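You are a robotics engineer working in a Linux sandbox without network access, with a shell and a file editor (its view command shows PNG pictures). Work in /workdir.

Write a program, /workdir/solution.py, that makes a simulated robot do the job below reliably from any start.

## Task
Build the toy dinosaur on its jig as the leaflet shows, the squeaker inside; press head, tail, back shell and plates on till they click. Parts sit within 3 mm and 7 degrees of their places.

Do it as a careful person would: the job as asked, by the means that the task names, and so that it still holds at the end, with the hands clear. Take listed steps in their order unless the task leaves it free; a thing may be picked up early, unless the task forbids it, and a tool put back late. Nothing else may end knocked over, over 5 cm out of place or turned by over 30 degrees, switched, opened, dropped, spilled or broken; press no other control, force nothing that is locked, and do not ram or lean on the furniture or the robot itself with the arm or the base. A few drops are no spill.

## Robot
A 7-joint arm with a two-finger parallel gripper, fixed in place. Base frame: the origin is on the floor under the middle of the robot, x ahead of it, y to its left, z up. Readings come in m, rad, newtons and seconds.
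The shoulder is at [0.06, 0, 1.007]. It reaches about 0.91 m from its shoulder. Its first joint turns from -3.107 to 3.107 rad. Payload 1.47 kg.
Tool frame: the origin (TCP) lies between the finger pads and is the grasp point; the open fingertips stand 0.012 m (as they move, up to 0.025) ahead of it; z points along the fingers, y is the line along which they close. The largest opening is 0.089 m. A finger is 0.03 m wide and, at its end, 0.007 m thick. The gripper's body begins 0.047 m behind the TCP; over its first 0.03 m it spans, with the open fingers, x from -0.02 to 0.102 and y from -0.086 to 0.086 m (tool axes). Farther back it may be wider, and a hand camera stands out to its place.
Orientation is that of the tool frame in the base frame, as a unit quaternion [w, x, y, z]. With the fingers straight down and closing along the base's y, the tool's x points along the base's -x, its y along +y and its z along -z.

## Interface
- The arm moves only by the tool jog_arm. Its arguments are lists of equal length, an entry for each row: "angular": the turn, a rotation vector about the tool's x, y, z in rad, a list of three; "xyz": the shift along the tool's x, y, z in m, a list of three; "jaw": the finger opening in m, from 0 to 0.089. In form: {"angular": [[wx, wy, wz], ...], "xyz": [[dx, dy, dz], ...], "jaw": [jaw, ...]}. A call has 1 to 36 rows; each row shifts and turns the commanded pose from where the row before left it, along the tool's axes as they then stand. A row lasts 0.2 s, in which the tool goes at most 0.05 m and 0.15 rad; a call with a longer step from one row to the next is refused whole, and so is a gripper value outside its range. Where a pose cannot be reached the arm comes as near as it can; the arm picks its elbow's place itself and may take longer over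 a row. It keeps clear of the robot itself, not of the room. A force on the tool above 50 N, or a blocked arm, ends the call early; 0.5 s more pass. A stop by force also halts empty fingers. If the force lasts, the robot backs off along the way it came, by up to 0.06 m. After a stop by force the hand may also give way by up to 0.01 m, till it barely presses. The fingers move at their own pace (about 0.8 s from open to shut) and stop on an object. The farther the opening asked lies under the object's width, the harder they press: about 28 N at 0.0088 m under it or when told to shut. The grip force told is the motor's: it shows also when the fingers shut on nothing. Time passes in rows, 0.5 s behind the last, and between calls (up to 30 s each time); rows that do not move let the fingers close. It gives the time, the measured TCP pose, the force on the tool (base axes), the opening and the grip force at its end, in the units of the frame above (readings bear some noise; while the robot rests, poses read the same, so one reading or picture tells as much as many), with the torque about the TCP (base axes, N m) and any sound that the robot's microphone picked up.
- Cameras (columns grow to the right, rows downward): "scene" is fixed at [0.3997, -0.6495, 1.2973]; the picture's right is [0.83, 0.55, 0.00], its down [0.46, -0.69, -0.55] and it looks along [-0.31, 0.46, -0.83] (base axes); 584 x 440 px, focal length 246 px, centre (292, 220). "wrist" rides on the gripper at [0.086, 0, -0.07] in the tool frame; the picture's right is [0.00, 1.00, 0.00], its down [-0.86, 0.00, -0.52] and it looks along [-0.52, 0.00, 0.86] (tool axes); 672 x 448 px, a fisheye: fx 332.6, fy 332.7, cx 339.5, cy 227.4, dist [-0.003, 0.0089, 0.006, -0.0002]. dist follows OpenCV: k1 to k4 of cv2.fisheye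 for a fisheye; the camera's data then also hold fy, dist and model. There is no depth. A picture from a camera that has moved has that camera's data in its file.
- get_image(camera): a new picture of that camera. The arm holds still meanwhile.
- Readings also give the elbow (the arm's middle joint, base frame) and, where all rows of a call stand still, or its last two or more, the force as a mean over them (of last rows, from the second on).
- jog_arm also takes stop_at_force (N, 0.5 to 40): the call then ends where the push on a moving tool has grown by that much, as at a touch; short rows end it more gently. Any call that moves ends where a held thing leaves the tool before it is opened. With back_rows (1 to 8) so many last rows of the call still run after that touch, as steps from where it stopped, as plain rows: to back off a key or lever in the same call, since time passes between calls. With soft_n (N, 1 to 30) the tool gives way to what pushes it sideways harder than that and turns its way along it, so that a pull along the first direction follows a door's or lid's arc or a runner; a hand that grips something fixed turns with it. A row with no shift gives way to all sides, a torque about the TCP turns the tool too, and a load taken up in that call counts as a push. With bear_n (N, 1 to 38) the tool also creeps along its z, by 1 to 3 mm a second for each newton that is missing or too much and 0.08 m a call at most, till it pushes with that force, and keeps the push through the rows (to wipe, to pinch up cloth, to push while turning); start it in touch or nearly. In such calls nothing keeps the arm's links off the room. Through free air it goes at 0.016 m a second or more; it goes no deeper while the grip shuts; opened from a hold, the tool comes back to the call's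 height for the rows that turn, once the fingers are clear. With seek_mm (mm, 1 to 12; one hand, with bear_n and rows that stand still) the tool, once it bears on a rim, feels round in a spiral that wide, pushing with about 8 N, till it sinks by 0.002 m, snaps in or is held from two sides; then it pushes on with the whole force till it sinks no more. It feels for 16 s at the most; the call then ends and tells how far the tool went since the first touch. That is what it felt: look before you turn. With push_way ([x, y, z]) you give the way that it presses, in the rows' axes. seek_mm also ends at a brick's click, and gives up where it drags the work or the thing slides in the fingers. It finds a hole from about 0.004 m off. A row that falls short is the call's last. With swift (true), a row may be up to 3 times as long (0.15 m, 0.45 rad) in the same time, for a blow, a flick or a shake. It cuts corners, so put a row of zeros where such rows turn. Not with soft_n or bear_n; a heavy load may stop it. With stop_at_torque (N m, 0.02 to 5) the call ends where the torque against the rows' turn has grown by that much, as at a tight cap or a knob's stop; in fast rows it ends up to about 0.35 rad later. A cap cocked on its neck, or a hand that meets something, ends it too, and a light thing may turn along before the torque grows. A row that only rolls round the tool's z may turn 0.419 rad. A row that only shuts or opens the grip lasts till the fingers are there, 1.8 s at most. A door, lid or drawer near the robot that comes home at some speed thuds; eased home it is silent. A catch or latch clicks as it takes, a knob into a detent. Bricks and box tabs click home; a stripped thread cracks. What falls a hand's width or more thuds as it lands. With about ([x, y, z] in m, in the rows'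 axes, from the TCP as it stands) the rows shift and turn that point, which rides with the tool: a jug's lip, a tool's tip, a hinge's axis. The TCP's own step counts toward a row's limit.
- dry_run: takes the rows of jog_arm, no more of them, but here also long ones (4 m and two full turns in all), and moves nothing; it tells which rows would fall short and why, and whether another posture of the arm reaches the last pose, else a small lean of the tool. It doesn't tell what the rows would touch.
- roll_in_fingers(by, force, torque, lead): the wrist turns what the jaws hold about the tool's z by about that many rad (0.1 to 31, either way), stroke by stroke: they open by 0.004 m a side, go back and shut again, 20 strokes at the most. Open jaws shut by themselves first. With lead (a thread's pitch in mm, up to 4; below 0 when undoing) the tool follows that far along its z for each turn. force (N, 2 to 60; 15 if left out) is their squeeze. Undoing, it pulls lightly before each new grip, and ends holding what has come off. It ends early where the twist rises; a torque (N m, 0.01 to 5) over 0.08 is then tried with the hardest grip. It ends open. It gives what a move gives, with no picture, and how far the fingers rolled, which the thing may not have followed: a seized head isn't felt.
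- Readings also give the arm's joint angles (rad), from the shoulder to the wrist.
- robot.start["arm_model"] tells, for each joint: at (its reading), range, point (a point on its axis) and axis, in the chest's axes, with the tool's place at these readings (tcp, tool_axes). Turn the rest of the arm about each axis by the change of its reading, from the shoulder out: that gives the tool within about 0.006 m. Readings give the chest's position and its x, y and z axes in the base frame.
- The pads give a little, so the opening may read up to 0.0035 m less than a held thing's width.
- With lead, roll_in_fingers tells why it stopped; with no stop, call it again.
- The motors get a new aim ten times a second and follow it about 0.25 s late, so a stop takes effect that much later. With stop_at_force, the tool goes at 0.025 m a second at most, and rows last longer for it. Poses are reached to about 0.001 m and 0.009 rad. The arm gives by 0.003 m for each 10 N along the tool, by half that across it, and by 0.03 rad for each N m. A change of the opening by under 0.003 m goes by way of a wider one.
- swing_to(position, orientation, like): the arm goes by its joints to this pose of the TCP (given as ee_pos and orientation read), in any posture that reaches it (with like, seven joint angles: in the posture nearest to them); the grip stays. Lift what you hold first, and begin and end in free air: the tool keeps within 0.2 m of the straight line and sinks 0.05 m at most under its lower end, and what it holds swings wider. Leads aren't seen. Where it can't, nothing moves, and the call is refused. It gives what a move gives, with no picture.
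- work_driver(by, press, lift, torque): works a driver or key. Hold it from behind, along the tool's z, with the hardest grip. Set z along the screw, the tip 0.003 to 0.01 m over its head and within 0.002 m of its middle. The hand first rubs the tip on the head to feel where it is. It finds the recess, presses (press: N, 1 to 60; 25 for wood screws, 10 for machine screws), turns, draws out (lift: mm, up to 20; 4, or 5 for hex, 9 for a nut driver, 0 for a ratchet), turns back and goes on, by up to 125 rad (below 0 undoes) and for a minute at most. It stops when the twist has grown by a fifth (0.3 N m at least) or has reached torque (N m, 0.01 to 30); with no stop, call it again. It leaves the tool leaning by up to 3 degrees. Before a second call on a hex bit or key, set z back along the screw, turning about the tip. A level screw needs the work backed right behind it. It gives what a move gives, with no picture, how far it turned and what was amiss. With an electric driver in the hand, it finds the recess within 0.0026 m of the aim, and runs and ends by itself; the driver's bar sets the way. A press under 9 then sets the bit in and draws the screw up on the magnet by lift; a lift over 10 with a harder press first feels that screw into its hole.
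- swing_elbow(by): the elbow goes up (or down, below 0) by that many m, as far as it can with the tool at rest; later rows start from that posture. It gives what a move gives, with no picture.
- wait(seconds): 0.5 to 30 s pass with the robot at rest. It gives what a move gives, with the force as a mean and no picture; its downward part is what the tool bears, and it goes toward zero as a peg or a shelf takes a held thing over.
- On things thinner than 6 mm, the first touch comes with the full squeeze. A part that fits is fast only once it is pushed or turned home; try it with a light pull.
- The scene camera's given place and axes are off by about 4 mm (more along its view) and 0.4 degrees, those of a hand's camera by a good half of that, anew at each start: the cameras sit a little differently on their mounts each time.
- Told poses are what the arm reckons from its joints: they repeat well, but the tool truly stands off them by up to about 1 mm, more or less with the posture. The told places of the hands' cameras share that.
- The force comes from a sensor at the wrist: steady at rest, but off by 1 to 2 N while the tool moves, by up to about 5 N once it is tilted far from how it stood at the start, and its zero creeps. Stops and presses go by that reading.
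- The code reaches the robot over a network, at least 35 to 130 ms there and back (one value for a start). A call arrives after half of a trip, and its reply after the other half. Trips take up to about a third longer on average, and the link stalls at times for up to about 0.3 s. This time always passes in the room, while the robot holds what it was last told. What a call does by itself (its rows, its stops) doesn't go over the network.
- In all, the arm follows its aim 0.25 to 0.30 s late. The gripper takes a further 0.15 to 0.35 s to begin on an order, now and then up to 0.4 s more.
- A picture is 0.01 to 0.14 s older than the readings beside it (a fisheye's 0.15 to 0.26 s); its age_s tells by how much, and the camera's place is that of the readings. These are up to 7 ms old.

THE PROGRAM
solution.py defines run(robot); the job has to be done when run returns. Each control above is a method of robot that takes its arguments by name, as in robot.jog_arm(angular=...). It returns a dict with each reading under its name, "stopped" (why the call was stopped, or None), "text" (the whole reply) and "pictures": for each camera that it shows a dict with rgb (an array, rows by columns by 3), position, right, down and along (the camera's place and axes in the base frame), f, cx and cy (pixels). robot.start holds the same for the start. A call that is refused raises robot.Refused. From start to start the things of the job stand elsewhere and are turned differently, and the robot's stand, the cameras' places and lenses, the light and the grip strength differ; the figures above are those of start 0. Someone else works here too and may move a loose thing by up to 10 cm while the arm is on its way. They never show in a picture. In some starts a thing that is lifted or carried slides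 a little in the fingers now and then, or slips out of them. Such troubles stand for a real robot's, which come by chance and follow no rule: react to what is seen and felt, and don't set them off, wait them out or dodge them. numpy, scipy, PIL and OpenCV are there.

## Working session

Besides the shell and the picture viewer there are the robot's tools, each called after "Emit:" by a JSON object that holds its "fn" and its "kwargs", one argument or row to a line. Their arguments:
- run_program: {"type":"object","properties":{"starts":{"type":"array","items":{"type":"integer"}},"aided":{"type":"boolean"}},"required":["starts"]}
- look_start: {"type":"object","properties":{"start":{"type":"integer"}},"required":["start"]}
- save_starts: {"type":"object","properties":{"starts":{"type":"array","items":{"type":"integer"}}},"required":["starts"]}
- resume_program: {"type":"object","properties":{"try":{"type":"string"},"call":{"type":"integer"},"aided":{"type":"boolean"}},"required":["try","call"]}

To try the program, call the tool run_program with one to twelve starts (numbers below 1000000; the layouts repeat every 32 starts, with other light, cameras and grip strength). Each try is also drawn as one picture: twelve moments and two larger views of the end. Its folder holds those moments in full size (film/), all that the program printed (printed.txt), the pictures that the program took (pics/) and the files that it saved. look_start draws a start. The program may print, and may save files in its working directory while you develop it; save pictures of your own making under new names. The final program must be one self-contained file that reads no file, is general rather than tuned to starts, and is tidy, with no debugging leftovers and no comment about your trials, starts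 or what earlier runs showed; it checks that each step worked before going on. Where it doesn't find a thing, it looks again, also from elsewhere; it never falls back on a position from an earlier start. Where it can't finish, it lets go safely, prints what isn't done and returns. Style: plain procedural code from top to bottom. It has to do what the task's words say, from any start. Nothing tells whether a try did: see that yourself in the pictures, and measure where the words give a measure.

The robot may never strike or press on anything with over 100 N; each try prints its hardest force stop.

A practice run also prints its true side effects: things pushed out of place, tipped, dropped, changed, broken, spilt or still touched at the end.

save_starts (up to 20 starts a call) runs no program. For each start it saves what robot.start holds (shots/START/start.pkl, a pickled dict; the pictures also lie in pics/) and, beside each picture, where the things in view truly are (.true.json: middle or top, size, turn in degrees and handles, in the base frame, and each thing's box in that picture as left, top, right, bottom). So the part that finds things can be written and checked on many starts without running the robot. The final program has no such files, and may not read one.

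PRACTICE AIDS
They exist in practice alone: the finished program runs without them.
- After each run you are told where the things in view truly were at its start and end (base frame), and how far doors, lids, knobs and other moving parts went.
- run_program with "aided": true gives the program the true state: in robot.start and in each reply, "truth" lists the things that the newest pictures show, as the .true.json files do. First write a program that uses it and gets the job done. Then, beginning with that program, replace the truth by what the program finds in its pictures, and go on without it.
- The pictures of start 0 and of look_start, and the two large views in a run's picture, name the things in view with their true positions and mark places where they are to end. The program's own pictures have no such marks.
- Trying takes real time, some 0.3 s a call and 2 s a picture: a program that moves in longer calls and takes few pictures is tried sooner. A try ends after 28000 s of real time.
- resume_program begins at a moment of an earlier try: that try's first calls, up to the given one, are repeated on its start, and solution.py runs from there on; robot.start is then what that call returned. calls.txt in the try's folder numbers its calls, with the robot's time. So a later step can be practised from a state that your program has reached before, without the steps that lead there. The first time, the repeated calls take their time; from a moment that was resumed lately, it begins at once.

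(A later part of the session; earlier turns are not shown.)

View /workdir/pics/a.png

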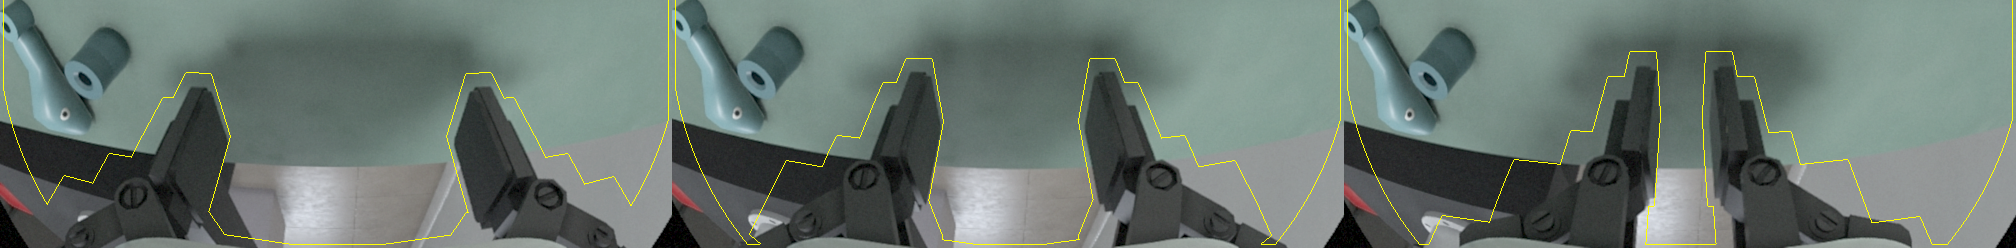

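```bash
cd /workdir; ls; wc -l src/*; cat src/0_head.py src/a_geom.py src/b_shapes.py
```

```text
dev
pics
runs
shots
solution.py
src
start0
truth.py
   33 src/0_head.py
   54 src/a_geom.py
  179 src/b_shapes.py
  263 src/c_vision.py
   69 src/d_arm.py
  598 total
"""Builds the toy dinosaur on its jig: legs, belly shell, squeaker, head, tail, back shell and five plates.

Everything is found with the wrist camera, by fitting the parts' shapes to the edges in its pictures. Each part is
gripped in a way that suits both where it lies and where it goes, is measured again in the hand, is set in by feel,
and is checked by sight (and by its click) before the next one is fetched.
"""
import cv2
import numpy as np
from scipy import ndimage
from scipy.spatial import ConvexHull
from scipy.spatial.transform import Rotation

MM = 0.001
UP = np.array([0.0, 0.0, 1.0])

# The toy, in mm. On the jig and on the shells x points to the head.
LEG_SPOTS = ((34.4, 15.7), (34.4, -15.7), (-34.4, 19.2), (-34.4, -19.2))
POST_X = 36.3
RAIL_Y = 58.2
RAIL_SLOTS = (("medium plate", -76.1, 5.45), ("small plate", -38.05, 4.45), ("large plate", 0, 6.45),
              ("small plate", 38.05, 4.45), ("medium plate", 76.1, 5.45))

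# The robot.
UPPER_ARM, FOREARM, WRIST_OFFSET, HAND_LENGTH = 0.2977, 0.3512, 0.076, 0.247
UPPER_ARM_BEND, FOREARM_BEND = 0.1773, 0.2225
WIDE_OPEN = 0.089
SEEN_BOXES = 6
MOUNT_DOUBT = np.array([0.004, 0.004, 0.005, 0.008, 0.008, 0.008])
VIEW_DOUBT = 0.3 * MM

state = {}


# ---------------------------------------------------------------- geometry

def unit(v):
    return v / np.maximum(np.linalg.norm(v, axis=-1, keepdims=True), 1e-12)


def wrap(angle):
    return (angle + np.pi) % (2 * np.pi) - np.pi


def turn(vector):
    return Rotation.from_rotvec(vector).as_matrix()


def turn_vector(R):
    return Rotation.from_matrix(R[:3, :3]).as_rotvec()


def pose(place=(0, 0, 0), R=np.eye(3)):
    T = np.eye(4)
    T[:3, :3], T[:3, 3] = R, place
    return T


def flat_pose(x, y, z, yaw=0.0):
    return pose((x, y, z), turn(UP * yaw))


def inverse(T):
    return pose(-T[:3, :3].T @ T[:3, 3], T[:3, :3].T)


def carry(T, points):
    return np.asarray(points) @ T[:3, :3].T + T[:3, 3]


def shifted(T, by):
    return pose(T[:3, 3] + by, T[:3, :3])


def heading(T):
    return np.arctan2(T[1, 0], T[0, 0])


def lean(T):
    return np.arccos(np.clip(T[2, 2], -1, 1))


def shortest_turn(a, b):
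    """The rotation vector that takes direction a to direction b."""
    axis = np.cross(a, b)
    return unit(axis) * np.arctan2(np.linalg.norm(axis), np.dot(a, b))


# ---------------------------------------------------------------- shapes of the parts (built in mm, kept in m)

def loft(sections, caps=(True, True)):
    """A solid skinned over closed sections with equal numbers of corners."""
    sections = np.asarray(sections, float)
    count, n = sections.shape[:2]
    points, faces = list(sections.reshape(-1, 3)), []
    for i in range(count - 1):
        for j in range(n):
            a, b = i * n + j, i * n + (j + 1) % n
            faces += [(a, b, b + n), (a, b + n, a + n)]
    if caps[0]:
        faces += [(len(points), (j + 1) % n, j) for j in range(n)]
        points.append(sections[0].mean(0))
    if caps[1]:
        faces += [(len(points), (count - 1) * n + j, (count - 1) * n + (j + 1) % n) for j in range(n)]
        points.append(sections[-1].mean(0))
    return np.array(points), np.array(faces)


def oval(a, b, z, x=0.0, y=0.0, n=24, power=2.0):
    t = (np.arange(n) + 0.5) * 2 * np.pi / n
    c, s = np.cos(t), np.sin(t)
    grow = 1 + np.pi ** 2 / (3 * n ** 2)
    return np.column_stack([x + grow * a * np.sign(c) * np.abs(c) ** (2 / power),
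                            y + grow * b * np.sign(s) * np.abs(s) ** (2 / power), np.full(n, z)])


def oblong(a, b, z, x=0.0, y=0.0):
    return np.array([[x + a, y - b, z], [x + a, y + b, z], [x - a, y + b, z], [x - a, y - b, z]], float)


def turned(profile, x=0.0, y=0.0, n=24, caps=(True, True)):
    return loft([oval(r, r, z, x, y, n) for r, z in profile], caps)


def tube(stations, power):
    """A solid along x from stations of (x, half width, lowest z, highest z)."""
    return loft([oval(w, (high - low) / 2, x, 0, (high + low) / 2, 20, power)[:, [2, 0, 1]]
                 for x, w, low, high in stations])


def block(a, b, low, high, x=0.0, y=0.0):
    return loft([oblong(a, b, low, x, y), oblong(a, b, high, x, y)])


def surface_points(triangles, spacing):
    found = []
    for a, b, c in triangles:
        m, n = (int(np.ceil(np.linalg.norm(side) / (0.7 * spacing))) + 1 for side in (b - a, c - a))
        u, v = np.meshgrid(np.linspace(0, 1, max(m, n)), np.linspace(0, 1, max(m, n)))
        inside = u + v <= 1.0001
        found.append(a + u[inside, None] * (b - a) + v[inside, None] * (c - a))
    found = np.concatenate(found)
    return found[np.unique(np.round(found / spacing), axis=0, return_index=True)[1]]


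def make_shape(colour, solids, marks=(), blinds=(), crease=1.2, spacing=2.0):
    """Joins solids, marks (closed lines on an upward face) and blinds (solids that only hide) into one shape."""
    points, edges, sides, triangles = [], [], [], []
    for corners, faces in solids:
        base = len(points)
        points += list(corners)
        triangles.append(corners[faces])
        a, b, c = triangles[-1].transpose(1, 0, 2)
        owners = {}
        for face, normal in zip(faces + base, unit(np.cross(b - a, c - a))):
            for edge in zip(face, np.roll(face, 1)):
                owners.setdefault(tuple(sorted(edge)), []).append(normal)
        edges += [edge for edge, pair in owners.items() if len(pair) == 2]
        sides += [pair for pair in owners.values() if len(pair) == 2]
    sharp = [np.dot(*pair) < np.cos(crease) for pair in sides]
    for line in marks:
        base = len(points)
        points += list(np.asarray(line, float))
        edges += [(base + j, base + (j + 1) % len(line)) for j in range(len(line))]
        sides += [[UP, UP]] * len(line)
        sharp += [True] * len(line)
    triangles = np.concatenate(triangles + [corners[faces] for corners, faces in blinds])
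    points, skin = np.array(points) * MM, surface_points(triangles, spacing) * MM
    low, high = points.min(0), points.max(0)
    axis = np.argmax(high - low)
    cuts = np.linspace(low[axis], high[axis], 4)
    slabs = [skin[(skin[:, axis] > a - spacing * MM) & (skin[:, axis] < b + spacing * MM)] for a, b in zip(cuts, cuts[1:])]
    return {"colour": colour, "points": points, "edges": np.array(edges), "sides": np.array(sides),
            "sharp": np.array(sharp), "triangles": triangles * MM, "skin": skin, "middle": (low + high) / 2,
            "radius": np.linalg.norm(high - low) / 2, "slabs": [slab[ConvexHull(slab).vertices] for slab in slabs]}


def jig_shape():
    rings = [turned([(15.35, 14), (15.35, 20), (15, 20), (12.65, 18.6), (12.65, 14)], x, y, 28, (False, False))
             for x, y in LEG_SPOTS]
    marks = [oval(r, r, 14.05, x, y, 28) for x, y in LEG_SPOTS for r in (15.5, 12.5)]
    marks.append([(72.7, 5.1, 14.1), (80.7, 0, 14.1), (72.7, -5.1, 14.1)])
    return make_shape(None, [block(95, 55, 0, 14)] + rings, marks, spacing=3)


def belly_wall(side):
    """One of the two walls between the belly shell's hollow and its outside."""
    sections = []
    for z, a, b in ((22, 60.65, 29.2), (27.3, 63, 29.7), (32.7, 63.95, 29.75), (38, 64.5, 29.8)):
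        t = np.linspace(np.arcsin((10 / b) ** 1.4), np.pi - np.arcsin((8.5 / b) ** 1.4), 21)
        line = np.column_stack([a * np.sign(np.cos(t)) * np.abs(np.cos(t)) ** (1 / 1.4), b * np.sin(t) ** (1 / 1.4)])
        line = np.vstack([line, [(-48.2, 8.5), (-48.2, 20), (48.2, 20), (48.2, 10)]])
        sections.append(np.column_stack([line * [1, side], np.full(25, z)])[::side])
    points, faces = loft(sections, (False, False))
    top = np.array([(24, 0, 23), (23, 10, 22), (22, 20, 21)] + [(23 - (i >= 10), i, i + 1) for i in range(20)])
    return points, np.vstack([faces, 75 + (top if side > 0 else (24 - top)[:, ::-1])])


def belly_shape():
    hull = [oval(a, b, z, n=40, power=2.8) for z, a, b in ((8.3, 49.1, 22), (13, 54.7, 26.6), (17, 58.2, 27.85), (22, 60.65, 29.2))]
    solids = [loft(hull, (True, False)), belly_wall(1), belly_wall(-1),
              turned([(15.55, 22), (15.55, 26.85), (13.25, 25), (13.25, 22)], caps=(False, False))]
    solids += [turned([(r, 22), (r, 33), (r - 1, 35.9)], x, 0, 12, (False, True)) for x, r in ((POST_X, 3.4), (-POST_X, 4.5))]
    solids += [turned([(2.9, 0), (4, 1.4), (4, 10)], x, y, 10, (True, False)) for x, y in LEG_SPOTS]
    floor = loft([oval(60, 29, z, power=2.8) for z in (21.8, 21.9)], (False, True))
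    return make_shape("cream", solids, [[(19.2, 5, 22.2), (27.1, 0, 22.2), (19.2, -5, 22.2)]], [floor], spacing=2.5)


def back_shape():
    dome = ((6, 64.4, 29.75), (12.4, 64.05, 29.8), (18.8, 62.4, 28.8), (25.2, 59.2, 27.05), (30.5, 54.2, 24.05),
            (34.7, 48, 20.25), (37.9, 42.3, 16), (40.5, 31, 12), (42, 18.3, 6), (42.3, 12, 2))
    marks = [[(s * (x - a), -2.65, inner), (s * (x + a), -2.65, outer), (s * (x + a), 2.65, outer), (s * (x - a), 2.65, inner)]
             for x, a, inner, outer, signs in ((0, 6.3, 42.2, 42.2, (1,)), (23.1, 5.2, 41.9, 41.2, (1, -1)),
                                               (44.3, 4.2, 38.9, 34.8, (1, -1))) for s in signs]
    lip = block(40, 19.5, 0, 6)
    return make_shape("teal", [loft([oval(a, b, z, n=40, power=2.76) for z, a, b in dome])], marks, [lip], spacing=2.5)


def hub(bore):
    return turned([(bore, 0), (9.55, 0), (9.55, 15), (bore, 15), (bore, 0)], caps=(False, False))


def head_shape():
    stations = ((7, 5.7, 0.4, 14.1), (12, 8.2, 0, 14.8), (22, 9.15, 0, 14.8), (32, 9.4, 0, 15.9), (40, 10.4, 0, 21.3),
                (48, 12.65, 0, 26.5), (52.7, 13.7, 0, 29.9), (66, 13.25, 0, 26), (74, 11.1, 0.9, 20.3),
                (80, 8.75, 1.6, 15.7), (82.9, 5.7, 2.9, 12.7))
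    return make_shape("teal", [hub(3.5), tube(stations, 2.9)], crease=1.3)


def tail_shape():
    stations = ((7, 5.5, 0, 13.7), (12, 7.4, 0.2, 14.45), (25, 7.7, 0.5, 14.5), (40, 7.5, 0.8, 14.85), (50, 7.15, 2, 15.8),
                (60, 6.1, 4.6, 17.1), (70, 4.8, 9.7, 19.5), (80, 2.2, 15.6, 24), (88.3, 1, 20, 26))
    spikes = []
    for foot, point in (((62.8, 3.2, 16.6), (64.8, 8.7, 25.5)), ((74.5, 2.6, 19.8), (77, 8.7, 29.5))):
        for side in (1, -1):
            a, b = np.multiply(foot, [1, side, 1]), np.multiply(point, [1, side, 1])
            corners, faces = turned([(2.3, 0), (0.7, np.linalg.norm(b - a))], n=8)
            spikes.append((corners @ turn(shortest_turn(UP, unit(b - a))).T + a, faces))
    return make_shape("teal", [hub(4.5), tube(stations, 3.0)], blinds=spikes, crease=1.3)


def plate_shape(tab, foot, width, height):
    blade = height - 10
    levels = ((tab - 1.4, 1.1, 0), (tab, 2.5, 1.5), (tab, 2.5, 10.1), (foot, 4.9, 10.1), (width, 4.9, 10 + 0.4 * blade),
              (0.74 * width, 4.35, 10 + 0.66 * blade), (0.85, 1.3, height))
    return make_shape("red", [loft([oblong(*level) for level in levels])], crease=0.5, spacing=1.5)


def build_shapes():
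    leg = ((11, 0), (11.95, 1.5), (11.9, 8), (11.2, 14), (10.85, 20), (11.05, 28), (5.7, 28), (4.1, 26.3), (4.1, 14))
    squeaker = turned([(12.1, 0), (13.05, 1), (13.05, 23.9), (12, 25)], n=28)
    rim = [oval(a, b, z, n=56, power=14) for a, b, z in ((148, 88, 0), (155, 95, 14), (149, 89, 14), (141, 81, 4))]
    slots = [oblong(a, 2.95, 18.05, x, RAIL_Y) for kind, x, a in RAIL_SLOTS]
    sheet = loft([oblong(211, 1.5, 0), oblong(211, 1.5, 262, 0, 151)])
    strut = loft([oblong(211, 90, 0, 0, 103), oblong(211, 1, 250, 0, 150)])
    return {
        "jig": jig_shape(), "belly": belly_shape(), "back": back_shape(), "head": head_shape(), "tail": tail_shape(),
        "leg": make_shape("teal", [turned(leg, n=28)], crease=0.6),
        "squeaker": make_shape(None, [squeaker], [oval(9.55, 9.55, 25.15), oval(2.3, 2.3, 25.15, n=12)], crease=1.3),
        "small plate": plate_shape(4, 4.7, 7.9, 29), "medium plate": plate_shape(5, 6, 9.6, 36),
        "large plate": plate_shape(6, 6.9, 11.1, 43),
        "tray": make_shape("yellow", [loft(rim)], crease=3, spacing=4),
        "board": make_shape(None, [block(100, 85, 0, 6), block(95.2, 11.1, 6.1, 18, 0, RAIL_Y)], slots, spacing=4),
        "leaflet": make_shape(None, [sheet], blinds=[strut], spacing=12),
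    }
```

```bash
cd /workdir; cat src/c_vision.py src/d_arm.py
```

```text
# ---------------------------------------------------------------- pictures

def project(view, points):
    """Pixels of points given in the fisheye camera's own frame."""
    radial = np.hypot(points[..., 0], points[..., 1]) + 1e-12
    t = np.arctan2(radial, points[..., 2])
    k = view["dist"]
    bent = t * (1 + t ** 2 * (k[0] + t ** 2 * (k[1] + t ** 2 * (k[2] + t ** 2 * k[3]))))
    return points[..., :2] * (bent / radial)[..., None] * view["focal"] + view["centre"]


def camera_of(view):
    return view["told"] @ state["mount_fix"]


def pixels(view, points):
    return project(view, carry(inverse(camera_of(view)), points))


def sight_lines(view, uv):
    """Base-frame directions of the rays through these pixels."""
    xy = (np.asarray(uv, float) - view["centre"]) / view["focal"]
    bent = np.linalg.norm(xy, axis=-1, keepdims=True) + 1e-12
    k, t = view["dist"], bent
    for _ in range(6):
        t = bent / (1 + t ** 2 * (k[0] + t ** 2 * (k[1] + t ** 2 * (k[2] + t ** 2 * k[3]))))
    return np.concatenate([xy / bent * np.sin(t), np.cos(t)], -1) @ camera_of(view)[:3, :3].T


def at_height(view, uv, z):
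    rays, eye = sight_lines(view, uv), camera_of(view)[:3, 3]
    return eye + rays * ((z - eye[2]) / np.minimum(rays[..., 2:], -1e-3))


def sample(image, uv):
    flat = np.asarray(uv, np.float32).reshape(-1, 2)
    padded = np.zeros((-(-len(flat) // 256) * 256 + 256, 2), np.float32)
    padded[:len(flat)] = flat
    values = cv2.remap(image, padded.reshape(-1, 256, 2), None, cv2.INTER_LINEAR)
    return values.reshape((-1,) + image.shape[2:])[:len(flat)].reshape(uv.shape[:-1] + image.shape[2:])


def ramp(x, low, high):
    return np.clip((x - low) / (high - low), 0, 1).astype(np.float32)


def log_colours(rgb, blur):
    logs = np.log(cv2.GaussianBlur(rgb.astype(np.float32), (0, 0), blur) + 6)
    return logs[..., 0] - logs[..., 1], logs[..., 2] - logs[..., 1], logs[..., 1]


def mat_colour(rgb):
    """The commonest greenish colour of a picture: that of the table mat."""
    red, blue, level = log_colours(rgb, 2.0)
    green = (red + blue < -0.22) & (red < -0.03) & (blue < 0.03) & (level > 3.9)
    if green.mean() < 0.03:
        return None
    counts, a, b = np.histogram2d(red[green], blue[green], 50, [[-0.9, 0.1], [-0.9, 0.1]])
    i, j = np.unravel_index(cv2.GaussianBlur(counts, (0, 0), 1.0).argmax(), counts.shape)
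    near = green & (np.hypot(red - a[i] - 0.01, blue - b[j] - 0.01) < 0.06)
    return np.array([np.median(red[near]), np.median(blue[near]), np.median(level[near])])


def colour_maps(rgb, mat):
    """How much each pixel looks like each material, judged against the mat's colour."""
    red, blue, level = log_colours(rgb, 0.8)
    red, blue, level = red - mat[0], blue - mat[1], level - mat[2]
    lit = ramp(level, -1.7, -1.2)
    return {
        "red": ramp(red, 0.55, 0.85) * ramp(blue, -0.55, -0.35),
        "teal": ramp(0.8 * blue - 0.6 * red, 0.07, 0.17) * ramp(-red, -0.08, 0.02) * lit,
        "yellow": ramp(-blue, 0.12, 0.35) * ramp(red, 0.1, 0.25) * ramp(-red - 0.9 * blue, -0.4, -0.2),
        "black": ramp(-level, 0.45, 0.8) * ramp(red, 0.03, 0.13) * ramp(-red, -0.6, -0.45),
        "pale": ramp(red, 0.08, 0.16) * ramp(-red, -0.6, -0.45) * ramp(level, -0.6, -0.3) * ramp(blue, -0.3, -0.15),
        "cream": ramp(red, 0.13, 0.2) * ramp(-red, -0.55, -0.45) * ramp(-blue, -0.12, -0.06) * ramp(blue, -0.3, -0.2) * lit,
        "mat": ramp(-np.hypot(red, blue), -0.13, -0.07) * lit,
    }


def open_pixels(view):
    """1 where the picture shows the room, 0 on the hand and outside the lens's circle."""
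    height, width = view["rgb"].shape[:2]
    mask = np.zeros((height, width), np.uint8)
    cv2.circle(mask, tuple(int(c) for c in view["centre"]), int(1.03 * view["focal"][0]), 1, -1)
    cv2.rectangle(mask, (0, 0), (width - 1, height - 1), 0, 3)
    for low, high in hand_boxes(view["gap"], 1 * MM if state["calibrated"] else 3.5 * MM)[:SEEN_BOXES]:
        steps = np.stack(np.meshgrid(*np.linspace(low, high, 4).T), -1).reshape(-1, 3)
        for side in (1, -1):
            uv = pixels(view, carry(view["tool"], steps * [1, side, 1]))
            cv2.fillConvexPoly(mask, cv2.convexHull(uv.astype(np.int32)), 0)
    return mask.astype(np.float32)


def make_view(picture, tool, gap):
    rgb = picture["rgb"]
    axes = np.column_stack([picture["right"], picture["down"], picture["along"]])
    view = {"told": pose(picture["position"], Rotation.from_matrix(axes).as_matrix()), "tool": tool, "gap": gap,
            "focal": np.array([picture["f"], picture["fy"]]), "dist": picture["dist"],
            "centre": np.array([picture["cx"], picture["cy"]]), "rgb": rgb}
    seen = mat_colour(rgb)
    if seen is not None and (state.get("mat") is None or np.linalg.norm(seen[:2] - state["mat"][:2]) < 0.1):
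        view["mat"] = seen
    else:
        view["mat"] = state["mat"]
    view["maps"] = colour_maps(rgb, view["mat"])
    smooth = cv2.GaussianBlur(rgb.astype(np.float32), (0, 0), 0.6)
    luma = smooth @ np.float32([0.3, 0.59, 0.11])
    view["tones"] = np.dstack([luma, 1.5 * (smooth[..., 0] - luma), 1.5 * (smooth[..., 2] - luma)])
    view["open"] = open_pixels(view)
    return view


# ---------------------------------------------------------------- fitting shapes to the edges in pictures

def hidden(points, eye, triangles, slack=0.8 * MM):
    """Which points have one of the triangles between them and the eye."""
    a, b, c = (triangles - eye).transpose(1, 0, 2)
    planes = np.stack([np.cross(b, c), np.cross(c, a), np.cross(a, b)])
    volume = np.einsum("ij,ij->i", a, planes[0])
    facing = volume < -1e-14
    planes = (planes[:, facing] / volume[facing, None]).astype(np.float32)
    rays = (points - eye).astype(np.float32)
    u, v, w = planes @ rays.T
    nearer = u + v + w > 1 + slack / np.linalg.norm(rays, axis=1)
    return ((np.minimum(np.minimum(u, v), w) > 1e-6) & nearer).any(0)


def behind_hand(view, points):
    into = inverse(view["tool"])
    eye = carry(into, camera_of(view)[:3, 3])
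    rays = carry(into, points) - eye
    rays[:, 1] = np.abs(rays[:, 1] + eye[1]) - np.sign(rays[:, 1] + eye[1]) * eye[1]
    eyes = np.tile(eye, (len(rays), 1))
    eyes[:, 1] *= np.sign(carry(into, points)[:, 1])
    boxes = hand_boxes(view["gap"], 0.7 * MM if state["calibrated"] else 3.5 * MM)[:SEEN_BOXES]
    crossings = (boxes[:, :, None] - eyes) / np.where(np.abs(rays) < 1e-9, 1e-9, rays)
    enter, leave = crossings.min(1).max(2), crossings.max(1).min(2)
    return ((enter < leave) & (enter < 1) & (leave > 0)).any(0)


def contour(shape, T, view, screens=(), spacing=2.5, most=450):
    """Points along the visible edges of a shape, with their pixels and outward normals in the picture."""
    eye = carry(inverse(T), camera_of(view)[:3, 3])
    ends = shape["points"][shape["edges"]]
    facing = np.einsum("ijk,ik->ij", shape["sides"], unit(eye - ends.mean(1)))
    outline = facing[:, 0] * facing[:, 1] < 0
    index = np.flatnonzero(outline | (shape["sharp"] & (facing.max(1) > 0.15)))
    uv = pixels(view, carry(T, ends[index]))
    run = np.concatenate([[0], np.cumsum(np.minimum(np.linalg.norm(uv[:, 1] - uv[:, 0], axis=1), 400))])
    marks = np.arange(spacing / 2, run[-1], max(spacing, run[-1] / most))
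    slot = np.searchsorted(run, marks) - 1
    edge, share = index[slot], (marks - run[slot]) / (run[slot + 1] - run[slot])
    points = ends[edge, 0] + share[:, None] * (ends[edge, 1] - ends[edge, 0])
    along = unit(ends[edge, 1] - ends[edge, 0])
    out = unit(np.cross(along, points - eye))
    out *= np.where(np.einsum("ij,ij->i", out, shape["sides"][edge].sum(1)) < 0, -1, 1)[:, None]
    placed = carry(T, points)
    uv = pixels(view, placed)
    normal = unit(pixels(view, carry(T, points + 1e-4 * along)) - uv)[:, ::-1] * [1, -1]
    aside = pixels(view, carry(T, points + 1e-4 * out)) - uv
    normal *= np.where(np.einsum("ij,ij->i", normal, aside) < 0, -1, 1)[:, None]
    size = np.array(view["rgb"].shape[1::-1])
    keep = np.all((uv > 6) & (uv < size - 7), 1) & (np.linalg.norm(uv - view["centre"], axis=1) < view["focal"][0])
    keep[keep] = ~behind_hand(view, placed[keep])
    keep[keep] = ~hidden(points[keep] + 0.1 * MM * out[keep], eye, shape["triangles"])
    for other, other_T in screens:
        into = inverse(other_T)
        from_eye, middle = carry(into @ T, eye), other["middle"]
        seen = carry(into, placed)
        near = keep & (np.linalg.norm(np.cross(unit(seen - from_eye), middle - from_eye), axis=1) < other["radius"])
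        if near.any():
            keep[near] = ~hidden(seen[near], from_eye, other["triangles"], 0.3 * MM)
    return {"points": placed[keep], "uv": uv[keep], "normal": normal[keep], "outline": outline[edge[keep]],
            "colour": shape["colour"], "length": keep.sum() * max(spacing, run[-1] / most)}


def edge_scores(view, line, reach):
    """How well each step along each contour point's normal looks like the shape's edge."""
    steps = np.arange(-reach - 3, reach + 3.01, 0.5)
    spots = line["uv"][:, None] + steps[:, None] * line["normal"][:, None]
    tangent = (line["normal"][:, ::-1] * [1, -1])[:, None]
    tones = sum(sample(view["tones"], spots + k * tangent) for k in (-1, 0, 1)) / 3
    slope = np.linalg.norm(tones[:, 2:] - tones[:, :-2], axis=2)[:, 5:-5]
    scaled = slope / (tones[:, 6:-6, 0] + 40)
    score = scaled ** 2 / (scaled ** 2 + 0.035 ** 2)
    if line["colour"] in ("teal", "red"):
        match = sample(view["maps"][line["colour"]], spots)
        inner, outer = (match[:, :-12] + match[:, 2:-10]) / 2, (match[:, 12:] + match[:, 10:-2]) / 2
        score = score * np.where(line["outline"][:, None], (0.3 + 0.7 * inner) * (1 - 0.5 * outer), 0.8)
    return steps[6:-6], slope, score


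def match_edges(view, line, width):
    """For each contour point, how far along its normal the likeliest edge lies, and a weight."""
    steps, slope, score = edge_scores(view, line, np.ceil(2.2 * width + 1))
    peak = (slope[:, 1:-1] >= slope[:, :-2]) & (slope[:, 1:-1] > slope[:, 2:])
    liking = peak * score[:, 1:-1] * np.exp(-0.5 * (steps[1:-1] / width) ** 2)
    best, rows = liking.argmax(1) + 1, np.arange(len(slope))
    a, b, c = slope[rows, best - 1], slope[rows, best], slope[rows, best + 1]
    offset = steps[best] + 0.25 * np.clip((c - a) / np.maximum(2 * b - a - c, 1e-6), -1, 1)
    return offset, score[rows, best] * (liking.max(1) > 0)


def pixel_rates(view, line, pivot):
    """How the contour points move along their normals for shifts along, and turns about, the pivot frame's axes."""
    by_place = np.column_stack([np.einsum("ij,ij->i", pixels(view, line["points"] + 1e-5 * axis) - line["uv"], line["normal"])
                                for axis in np.eye(3)]) / 1e-5
    by_turn = np.cross(line["points"] - pivot[:3, 3], by_place)
    return np.hstack([by_place @ pivot[:3, :3], by_turn @ pivot[:3, :3]])


def nudge(pivot, x):
    """The base-frame motion that shifts by x[:3] and turns by x[3:] in the pivot frame."""
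    return pivot @ pose(x[:3], turn(x[3:6])) @ inverse(pivot)


def fit(members, views, spread, axes=np.eye(3), widths=(4, 2.5, 1.5, 1, 1), screens=(), start=None, calibrate=False):
    """Moves a rigid group of (shape, pose) onto the edges in the views.

    spread is the doubt in the given pose: three shifts and three turns along the axes. Each view may be off by a
    little on its own; with calibrate the camera's mount is corrected too. Returns the motion and the share of the
    contour that lies on an edge.
    """
    pivot = pose(carry(members[0][1], members[0][0]["middle"]), axes)
    doubt = np.concatenate([spread, MOUNT_DOUBT if calibrate else np.full(6, 1e-9), np.full(3 * len(views), VIEW_DOUBT)])
    x, mount, quality = np.zeros(len(doubt)), state["mount_fix"], 0.0
    if start is not None:
        begun = inverse(pivot) @ start @ pivot
        x[:6] = np.concatenate([begun[:3, 3], turn_vector(begun)])
    for width in widths:
        rates, offsets, weights, shares = [], [], [], []
        for k, view in enumerate(views):
            motion = shifted(nudge(pivot, x), x[12 + 3 * k:15 + 3 * k])
            placed = [(shape, motion @ T) for shape, T in members]
            lines = [contour(shape, T, view, placed[:i] + placed[i + 1:] + list(screens)) for i, (shape, T) in enumerate(placed)]
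            count = sum(len(line["uv"]) for line in lines)
            for line in (line for line in lines if len(line["uv"])):
                offset, weight = match_edges(view, line, width)
                rate = np.zeros((len(offset), len(x)))
                rate[:, :6] = pixel_rates(view, line, pose(carry(motion, pivot[:3, 3]), axes))
                rate[:, 12 + 3 * k:15 + 3 * k] = rate[:, :3] @ axes.T
                if calibrate:
                    rate[:, 6:12] = -pixel_rates(view, line, camera_of(view))
                rates.append(rate)
                offsets.append(offset)
                weights.append(weight)
                shares.append(np.full(len(offset), min(1, 40 / count)))
        if sum(map(len, offsets)) < 12:
            return np.eye(4), 0.0
        rate, offset, weight, share = (np.concatenate(v) for v in (rates, offsets, weights, shares))
        step, scaled = np.zeros(len(x)), rate * doubt
        for _ in range(5):
            miss = offset - rate @ step
            trust = weight * share / (1 + (miss / (0.45 * width)) ** 2) / (0.15 + 0.1 * width) ** 2
            step = doubt * np.linalg.solve(scaled.T @ (scaled * trust[:, None]) + np.eye(len(x)),
                                           scaled.T @ (trust * offset) - x / doubt)
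        x += step
        quality = np.mean(ramp(weight, 0.1, 0.35) * np.exp(-0.5 * ((offset - rate @ step) / 0.7) ** 2))
        if calibrate:
            state["mount_fix"] = mount @ pose(x[6:9], turn(x[9:12]))
    return nudge(pivot, x), quality


# ---------------------------------------------------------------- the arm's and the hand's shape

def tip_reach(gap):
    """How far the fingertips stand ahead of the TCP at this opening."""
    return np.sqrt(0.055 ** 2 - (gap / 2 - 0.009) ** 2) - 0.0297


def hand_boxes(gap, grow=0.0):
    """Boxes (lowest and highest corner, tool frame) round the half of the hand with y above 0."""
    y, z = gap / 2 / MM, tip_reach(gap) / MM
    boxes = np.array([
        [(-15, y, z - 40), (15, y + 7, z)],
        [(-11, y + 7, z - 42), (11, y + 14, z - 9)],
        [(-15, y + 2, z - 56), (15, y + 19, z - 38)],
        [(-11, y + 12, z - 70), (11, y + 35, z - 47)],
        [(-15, min(y + 2, y / 2 + 8), -60), (15, max(y + 14, 26), z - 50)],
        [(-20, -1, -77), (20, 52, -47)],
        [(-31, -1, -105), (31, 54, -77)],
        [(-39, -1, -150), (39, 54, -105)],
        [(-14, 40, -100), (14, y + 42, z - 55)],
        [(70, -1, -102), (114, 18, -60)],
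        [(30, -1, -140), (100, 8, -85)],
        [(-47, -1, -300), (47, 58, -150)]]) * MM
    return boxes + grow * np.array([[-1], [1]])


def arm_at(joints):
    """The tool's pose, the elbow and the wrist for these joint angles."""
    model = state["arm"]
    T, places = pose(state["chest"]), []
    for angle, point, axis in zip(joints - model["at"], model["point"], model["axis"]):
        places.append(carry(T, point))
        R = turn(unit(axis) * angle)
        T = T @ pose(point - R @ point, R)
    return T @ pose(model["tcp"], model["tool_axes"].T), places[3], places[5]


def postures(T):
    """The elbow-up postures that reach a tool pose, each as joint angles, elbow, wrist and the reach to spare."""
    x, y, z = T[:3, :3].T
    angles = np.linspace(-3.0, 3.0, 61)

    def solve(roll):
        offset = np.cos(roll)[:, None] * x - np.sin(roll)[:, None] * y
        wrist = T[:3, 3] - HAND_LENGTH * z - WRIST_OFFSET * offset - state["shoulder"]
        span = np.linalg.norm(wrist, axis=1)
        rise, out = np.arcsin(wrist[:, 2] / span), unit(wrist * [1, 1, 0])
        upper = rise + np.arccos(np.clip((UPPER_ARM ** 2 + span ** 2 - FOREARM ** 2) / (2 * UPPER_ARM * span), -1, 1))
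        fore = rise - np.arccos(np.clip((FOREARM ** 2 + span ** 2 - UPPER_ARM ** 2) / (2 * FOREARM * span), -1, 1)) - FOREARM_BEND
        return wrist, span, out, upper, fore, np.cos(fore)[:, None] * out + np.sin(fore)[:, None] * UP, offset

    *_, forearm, offset = solve(angles)
    skew = np.einsum("ij,ij->i", forearm, np.cross(z, offset))
    at = np.flatnonzero(skew[:-1] * skew[1:] < 0)
    rolls = angles[at] + 0.1 * skew[at] / (skew[at] - skew[at + 1])
    found = []
    for roll, wrist, span, out, upper, fore, forearm, offset in zip(rolls, *solve(rolls)):
        level, hinge = np.cross(UP, out), np.cross(offset, z)
        lift = np.pi / 2 - upper - UPPER_ARM_BEND
        joints = np.array([np.arctan2(out[1], out[0]), lift, 0, np.pi / 2 - lift - fore,
                           np.arctan2(np.cross(level, hinge) @ forearm, level @ hinge),
                           np.arctan2(forearm @ offset, forearm @ z), roll])
        low, high = state["arm"]["range"].T
        if span < UPPER_ARM + FOREARM and np.all((joints > low + 0.05) & (joints < high - 0.05)):
            elbow = state["shoulder"] + UPPER_ARM * (np.cos(upper) * out + np.sin(upper) * UP)
            found.append({"joints": joints, "elbow": elbow, "wrist": wrist + state["shoulder"], "spare": UPPER_ARM + FOREARM - span})
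    return found
```

```bash
cd /workdir; cat dev/lib0.py dev/vt.py dev/t1.py truth.py; ls runs; ls dev
```

```text
import numpy as np, cv2, json, pickle
from scipy.spatial.transform import Rotation as Rot
CAM_T=np.array([0.086,0,-0.07])
S={}
def quat2R(q): return Rot.from_quat([q[1],q[2],q[3],q[0]]).as_matrix()
def R2quat(R):
    q=Rot.from_matrix(R).as_quat(); return [float(q[3]),float(q[0]),float(q[1]),float(q[2])]
def Rz(a): return Rot.from_rotvec([0,0,a]).as_matrix()
def Ry(a): return Rot.from_rotvec([0,a,0]).as_matrix()
def Rx(a): return Rot.from_rotvec([a,0,0]).as_matrix()
def wrap(a): return (a+np.pi)%(2*np.pi)-np.pi
DOWN=np.diag([1.,-1,-1])
def down(az,pitch=0):
    "az: azimuth of tool x (camera side); pitch>0: camera looks flatter"
    return Rz(az)@Ry(pitch)@DOWN
def note(r):
    S['r']=r; S['p']=np.array(r['ee_pos']); S['R']=quat2R(r['orientation']); return r
def init(robot):
    S['robot']=robot; note(robot.start); S['jaw']=0.089 if robot.start['finger_gap']>0.08 else 0.0; S['n']=0
def bearing(p): return np.arctan2(p[1],p[0]-0.06)
def split(R):
    z=R[:,2]; ax=np.cross([0,0,-1],z); s=np.linalg.norm(ax)
    tv=ax/s*np.arctan2(s,-z[2]) if s>1e-9 else np.zeros(3)
    R0=Rot.from_rotvec(-tv).as_matrix()@R
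    return np.arctan2(R0[1,0],R0[0,0]),tv
def follow(poses,hold=0,**kw):
    robot=S['robot']
    for k in range(0,len(poses),34):
        p0,R0=S['p'],S['R']; ang=[];xyz=[]
        for p,R in poses[k:k+34]:
            ang.append(Rot.from_matrix(R0.T@R).as_rotvec().tolist()); xyz.append((R0.T@(p-p0)).tolist()); p0,R0=p,R
        if k+34>=len(poses): ang+=[[0,0,0]]*hold; xyz+=[[0,0,0]]*hold
        r=note(robot.jog_arm(angular=ang,xyz=xyz,jaw=[S['jaw']]*len(ang),**kw))
        if r['stopped']: print('stopped',r['stopped']); break
    return r
def move(p,R=None,jaw=None,step=0.035,astep=0.11,hold=0,quiet=False,**kw):
    if jaw is not None: S['jaw']=jaw
    p=np.array(p,float); R=S['R'] if R is None else R
    p0,R0=S['p'],S['R']
    a0,t0=split(R0); a1,t1=split(R)
    j=S['r']['joint angles']
    rel0=wrap(a0-bearing(p0))
    if abs(rel0)>2 and np.sign(rel0)==np.sign(j[6]): rel0-=np.sign(rel0)*2*np.pi
    rel1=wrap(a1-bearing(p))
    da=wrap(bearing(p)-bearing(p0))+rel1-rel0
    if abs(wrap(a1-a0))<0.2 and abs(da)>5: da=wrap(da)
    n=int(max(1,np.ceil(np.linalg.norm(p-p0)/step),np.ceil((abs(da)+np.linalg.norm(t1-t0))/astep)))
    poses=[(p0+(p-p0)*u,Rot.from_rotvec(t0+(t1-t0)*u).as_matrix()@down(a0+da*u)) for u in np.arange(1,n+1)/n]
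    r=follow(poses,hold,**kw)
    if not quiet: print('move err mm',np.round((S['p']-p)*1000,1),'ang',np.round(Rot.from_matrix(S['R'].T@R).as_rotvec(),3),'t',r['time_s'],'F',r['force'],'gap',r['finger_gap'],r['finger_force'],np.round(r['joint angles'],1))
    return r
def snap(name,cam='wrist'):
    r=S['robot'].get_image(camera=cam); r['pose']=(S['p'],S['R']); r['gap']=S['r']['finger_gap']
    pickle.dump(r,open(name+'.pkl','wb'))
    return r
def look(target,dist,az,pitch,jaw=None,**kw):
    R=down(az,pitch); a=R@np.array([-0.5166,0,0.8562])
    return move(np.array(target)-a*dist-R@CAM_T,R,jaw=jaw,hold=2,**kw)
import numpy as np, cv2, pickle, glob, sys, time
from scipy.spatial.transform import Rotation
from scipy import ndimage
from scipy.optimize import least_squares
np.set_printoptions(precision=4,suppress=True,linewidth=200)
for f in sorted(glob.glob('/workdir/src/*.py')): exec(compile(open(f).read(),f,'exec'))
state.update(mount_fix=np.eye(4),mat=None,calibrated=False)
SH=build_shapes()
def loadview(f):
    r=pickle.load(open(f,'rb')); return make_view(r['pictures']['wrist'],pose(*r['pose']) if 'pose' in r else np.eye(4),r.get('gap',0.089))
def overlay(view,items,z=4,pad=12,box=None,match=None):
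    lines=[contour(s,T,view,[o for o in items if o[1] is not T],spacing=2.0) for s,T in items]
    uv=np.vstack([l['uv'] for l in lines])
    if box is None:
        c=(uv.min(0)+uv.max(0))/2; h=(uv.max(0)-uv.min(0))/2+pad
    else: c=(uv.min(0)+uv.max(0))/2 if len(uv) else np.array([336,224]); h=np.array(box)/2
    lo=np.round(c-h); W,H=(2*h*z).astype(int)
    M=np.float32([[z,0,-lo[0]*z],[0,z,-lo[1]*z]])
    im=cv2.warpAffine(view['rgb'],M,(W,H),flags=cv2.INTER_CUBIC)
    for l in lines:
        for p,o in zip((l['uv']-lo)*z,l['outline']): cv2.circle(im,(int(round(p[0])),int(round(p[1]))),1,(255,255,0) if o else (255,0,255),-1)
    return im[::-1,::-1]
def mont(ims,cols,out='/workdir/pics/a.png'):
    H=max(i.shape[0] for i in ims);W=max(i.shape[1] for i in ims)
    ims=[np.pad(i,((0,H-i.shape[0]),(0,W-i.shape[1]),(0,0))) for i in ims]
    while len(ims)%cols: ims.append(np.zeros_like(ims[0]))
    cv2.imwrite(out,np.vstack([np.hstack(ims[i:i+cols]) for i in range(0,len(ims),cols)])[:,:,::-1])
import time; t0=time.time()
exec(open('/workdir/dev/vt.py').read())
print(time.time()-t0,{k:(len(v['triangles']),len(v['skin']),sum(map(len,v['slabs']))) for k,v in SH.items()})
views=[loadview(f) for f in sorted(glob.glob('/workdir/runs/005_start2/jig_*.pkl'))]
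M2=pickle.load(open('/workdir/dev/mount2.pkl','rb')); print(M2[:3,3]*1e3,turn_vector(M2))
for sel in (range(12),(1,4,7,10),(0,4,7,10,6),(1,3,7,9),(1,7,4)):
    state['mount_fix']=np.eye(4); T=flat_pose(0.461,-0.043,0.74,np.pi/2+0.02); t0=time.time()
    D,q=fit([(SH['jig'],T)],[views[i] for i in sel],[.01,.01,.005,.002,.002,.1],widths=(8,6,4,3,2,1.5,1,1),calibrate=True)
    print(sel,(D@T)[:3,3],q,state['mount_fix'][:3,3]*1e3,turn_vector(state['mount_fix']),time.time()-t0)
st=pickle.load(open('/workdir/shots/4/start.pkl','rb'))
state.update(arm={k:np.array(v) for k,v in st['arm_model'].items()},chest=np.array(st['chest position'])); state['shoulder']=state['chest']+state['arm']['point'][0]
for q in ([0.3,0.2,0,1.8,0.1,1.2,0.5],[0.3,1.2,0,0.6,0.4,0.3,-1],[-0.6,0.3,0,2.2,2.0,1.1,-2]):
    T,e,w=arm_at(np.array(q)); t0=time.time(); P=postures(T); print(q,[p['joints'].round(3) for p in P],time.time()-t0)
state['mount_fix']=np.eye(4); state['calibrated']=True
ims=[]
for g in (89,58,20):
    v=loadview(f'/workdir/runs/006_start12/gap_{g:03d}.pkl'); im=(255*(v['rgb']/255.)**0.6).astype(np.uint8)
    cs,_=cv2.findContours(v['open'].astype(np.uint8),cv2.RETR_LIST,cv2.CHAIN_APPROX_NONE); cv2.drawContours(im,cs,-1,(255,255,0),1); ims.append(im[200:])
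mont(ims,3)
import json,pickle,numpy as np
def things(s):
    out=[]
    for c in ('scene','wrist'):
        for t in json.load(open(f'shots/{s}/pics/000_{c}.true.json'))['things']:
            if not any(t['name']==o['name'] and t['centre']==o['centre'] for o in out): out.append(t)
    return out
002_start1
004_start22
005_start2
006_start12
b_shapes_old.py
c_vision_old.py
e1.py
e2.py
e3.py
f_belly.py
f_belly2.py
f_big.py
f_board.py
f_jig.py
f_small.py
lib0.py
mont.py
mount2.pkl
par_back.pkl
par_belly.pkl
par_belly2.pkl
par_head.pkl
par_tail.pkl
par_tail2.pkl
t1.py
vt.py
```

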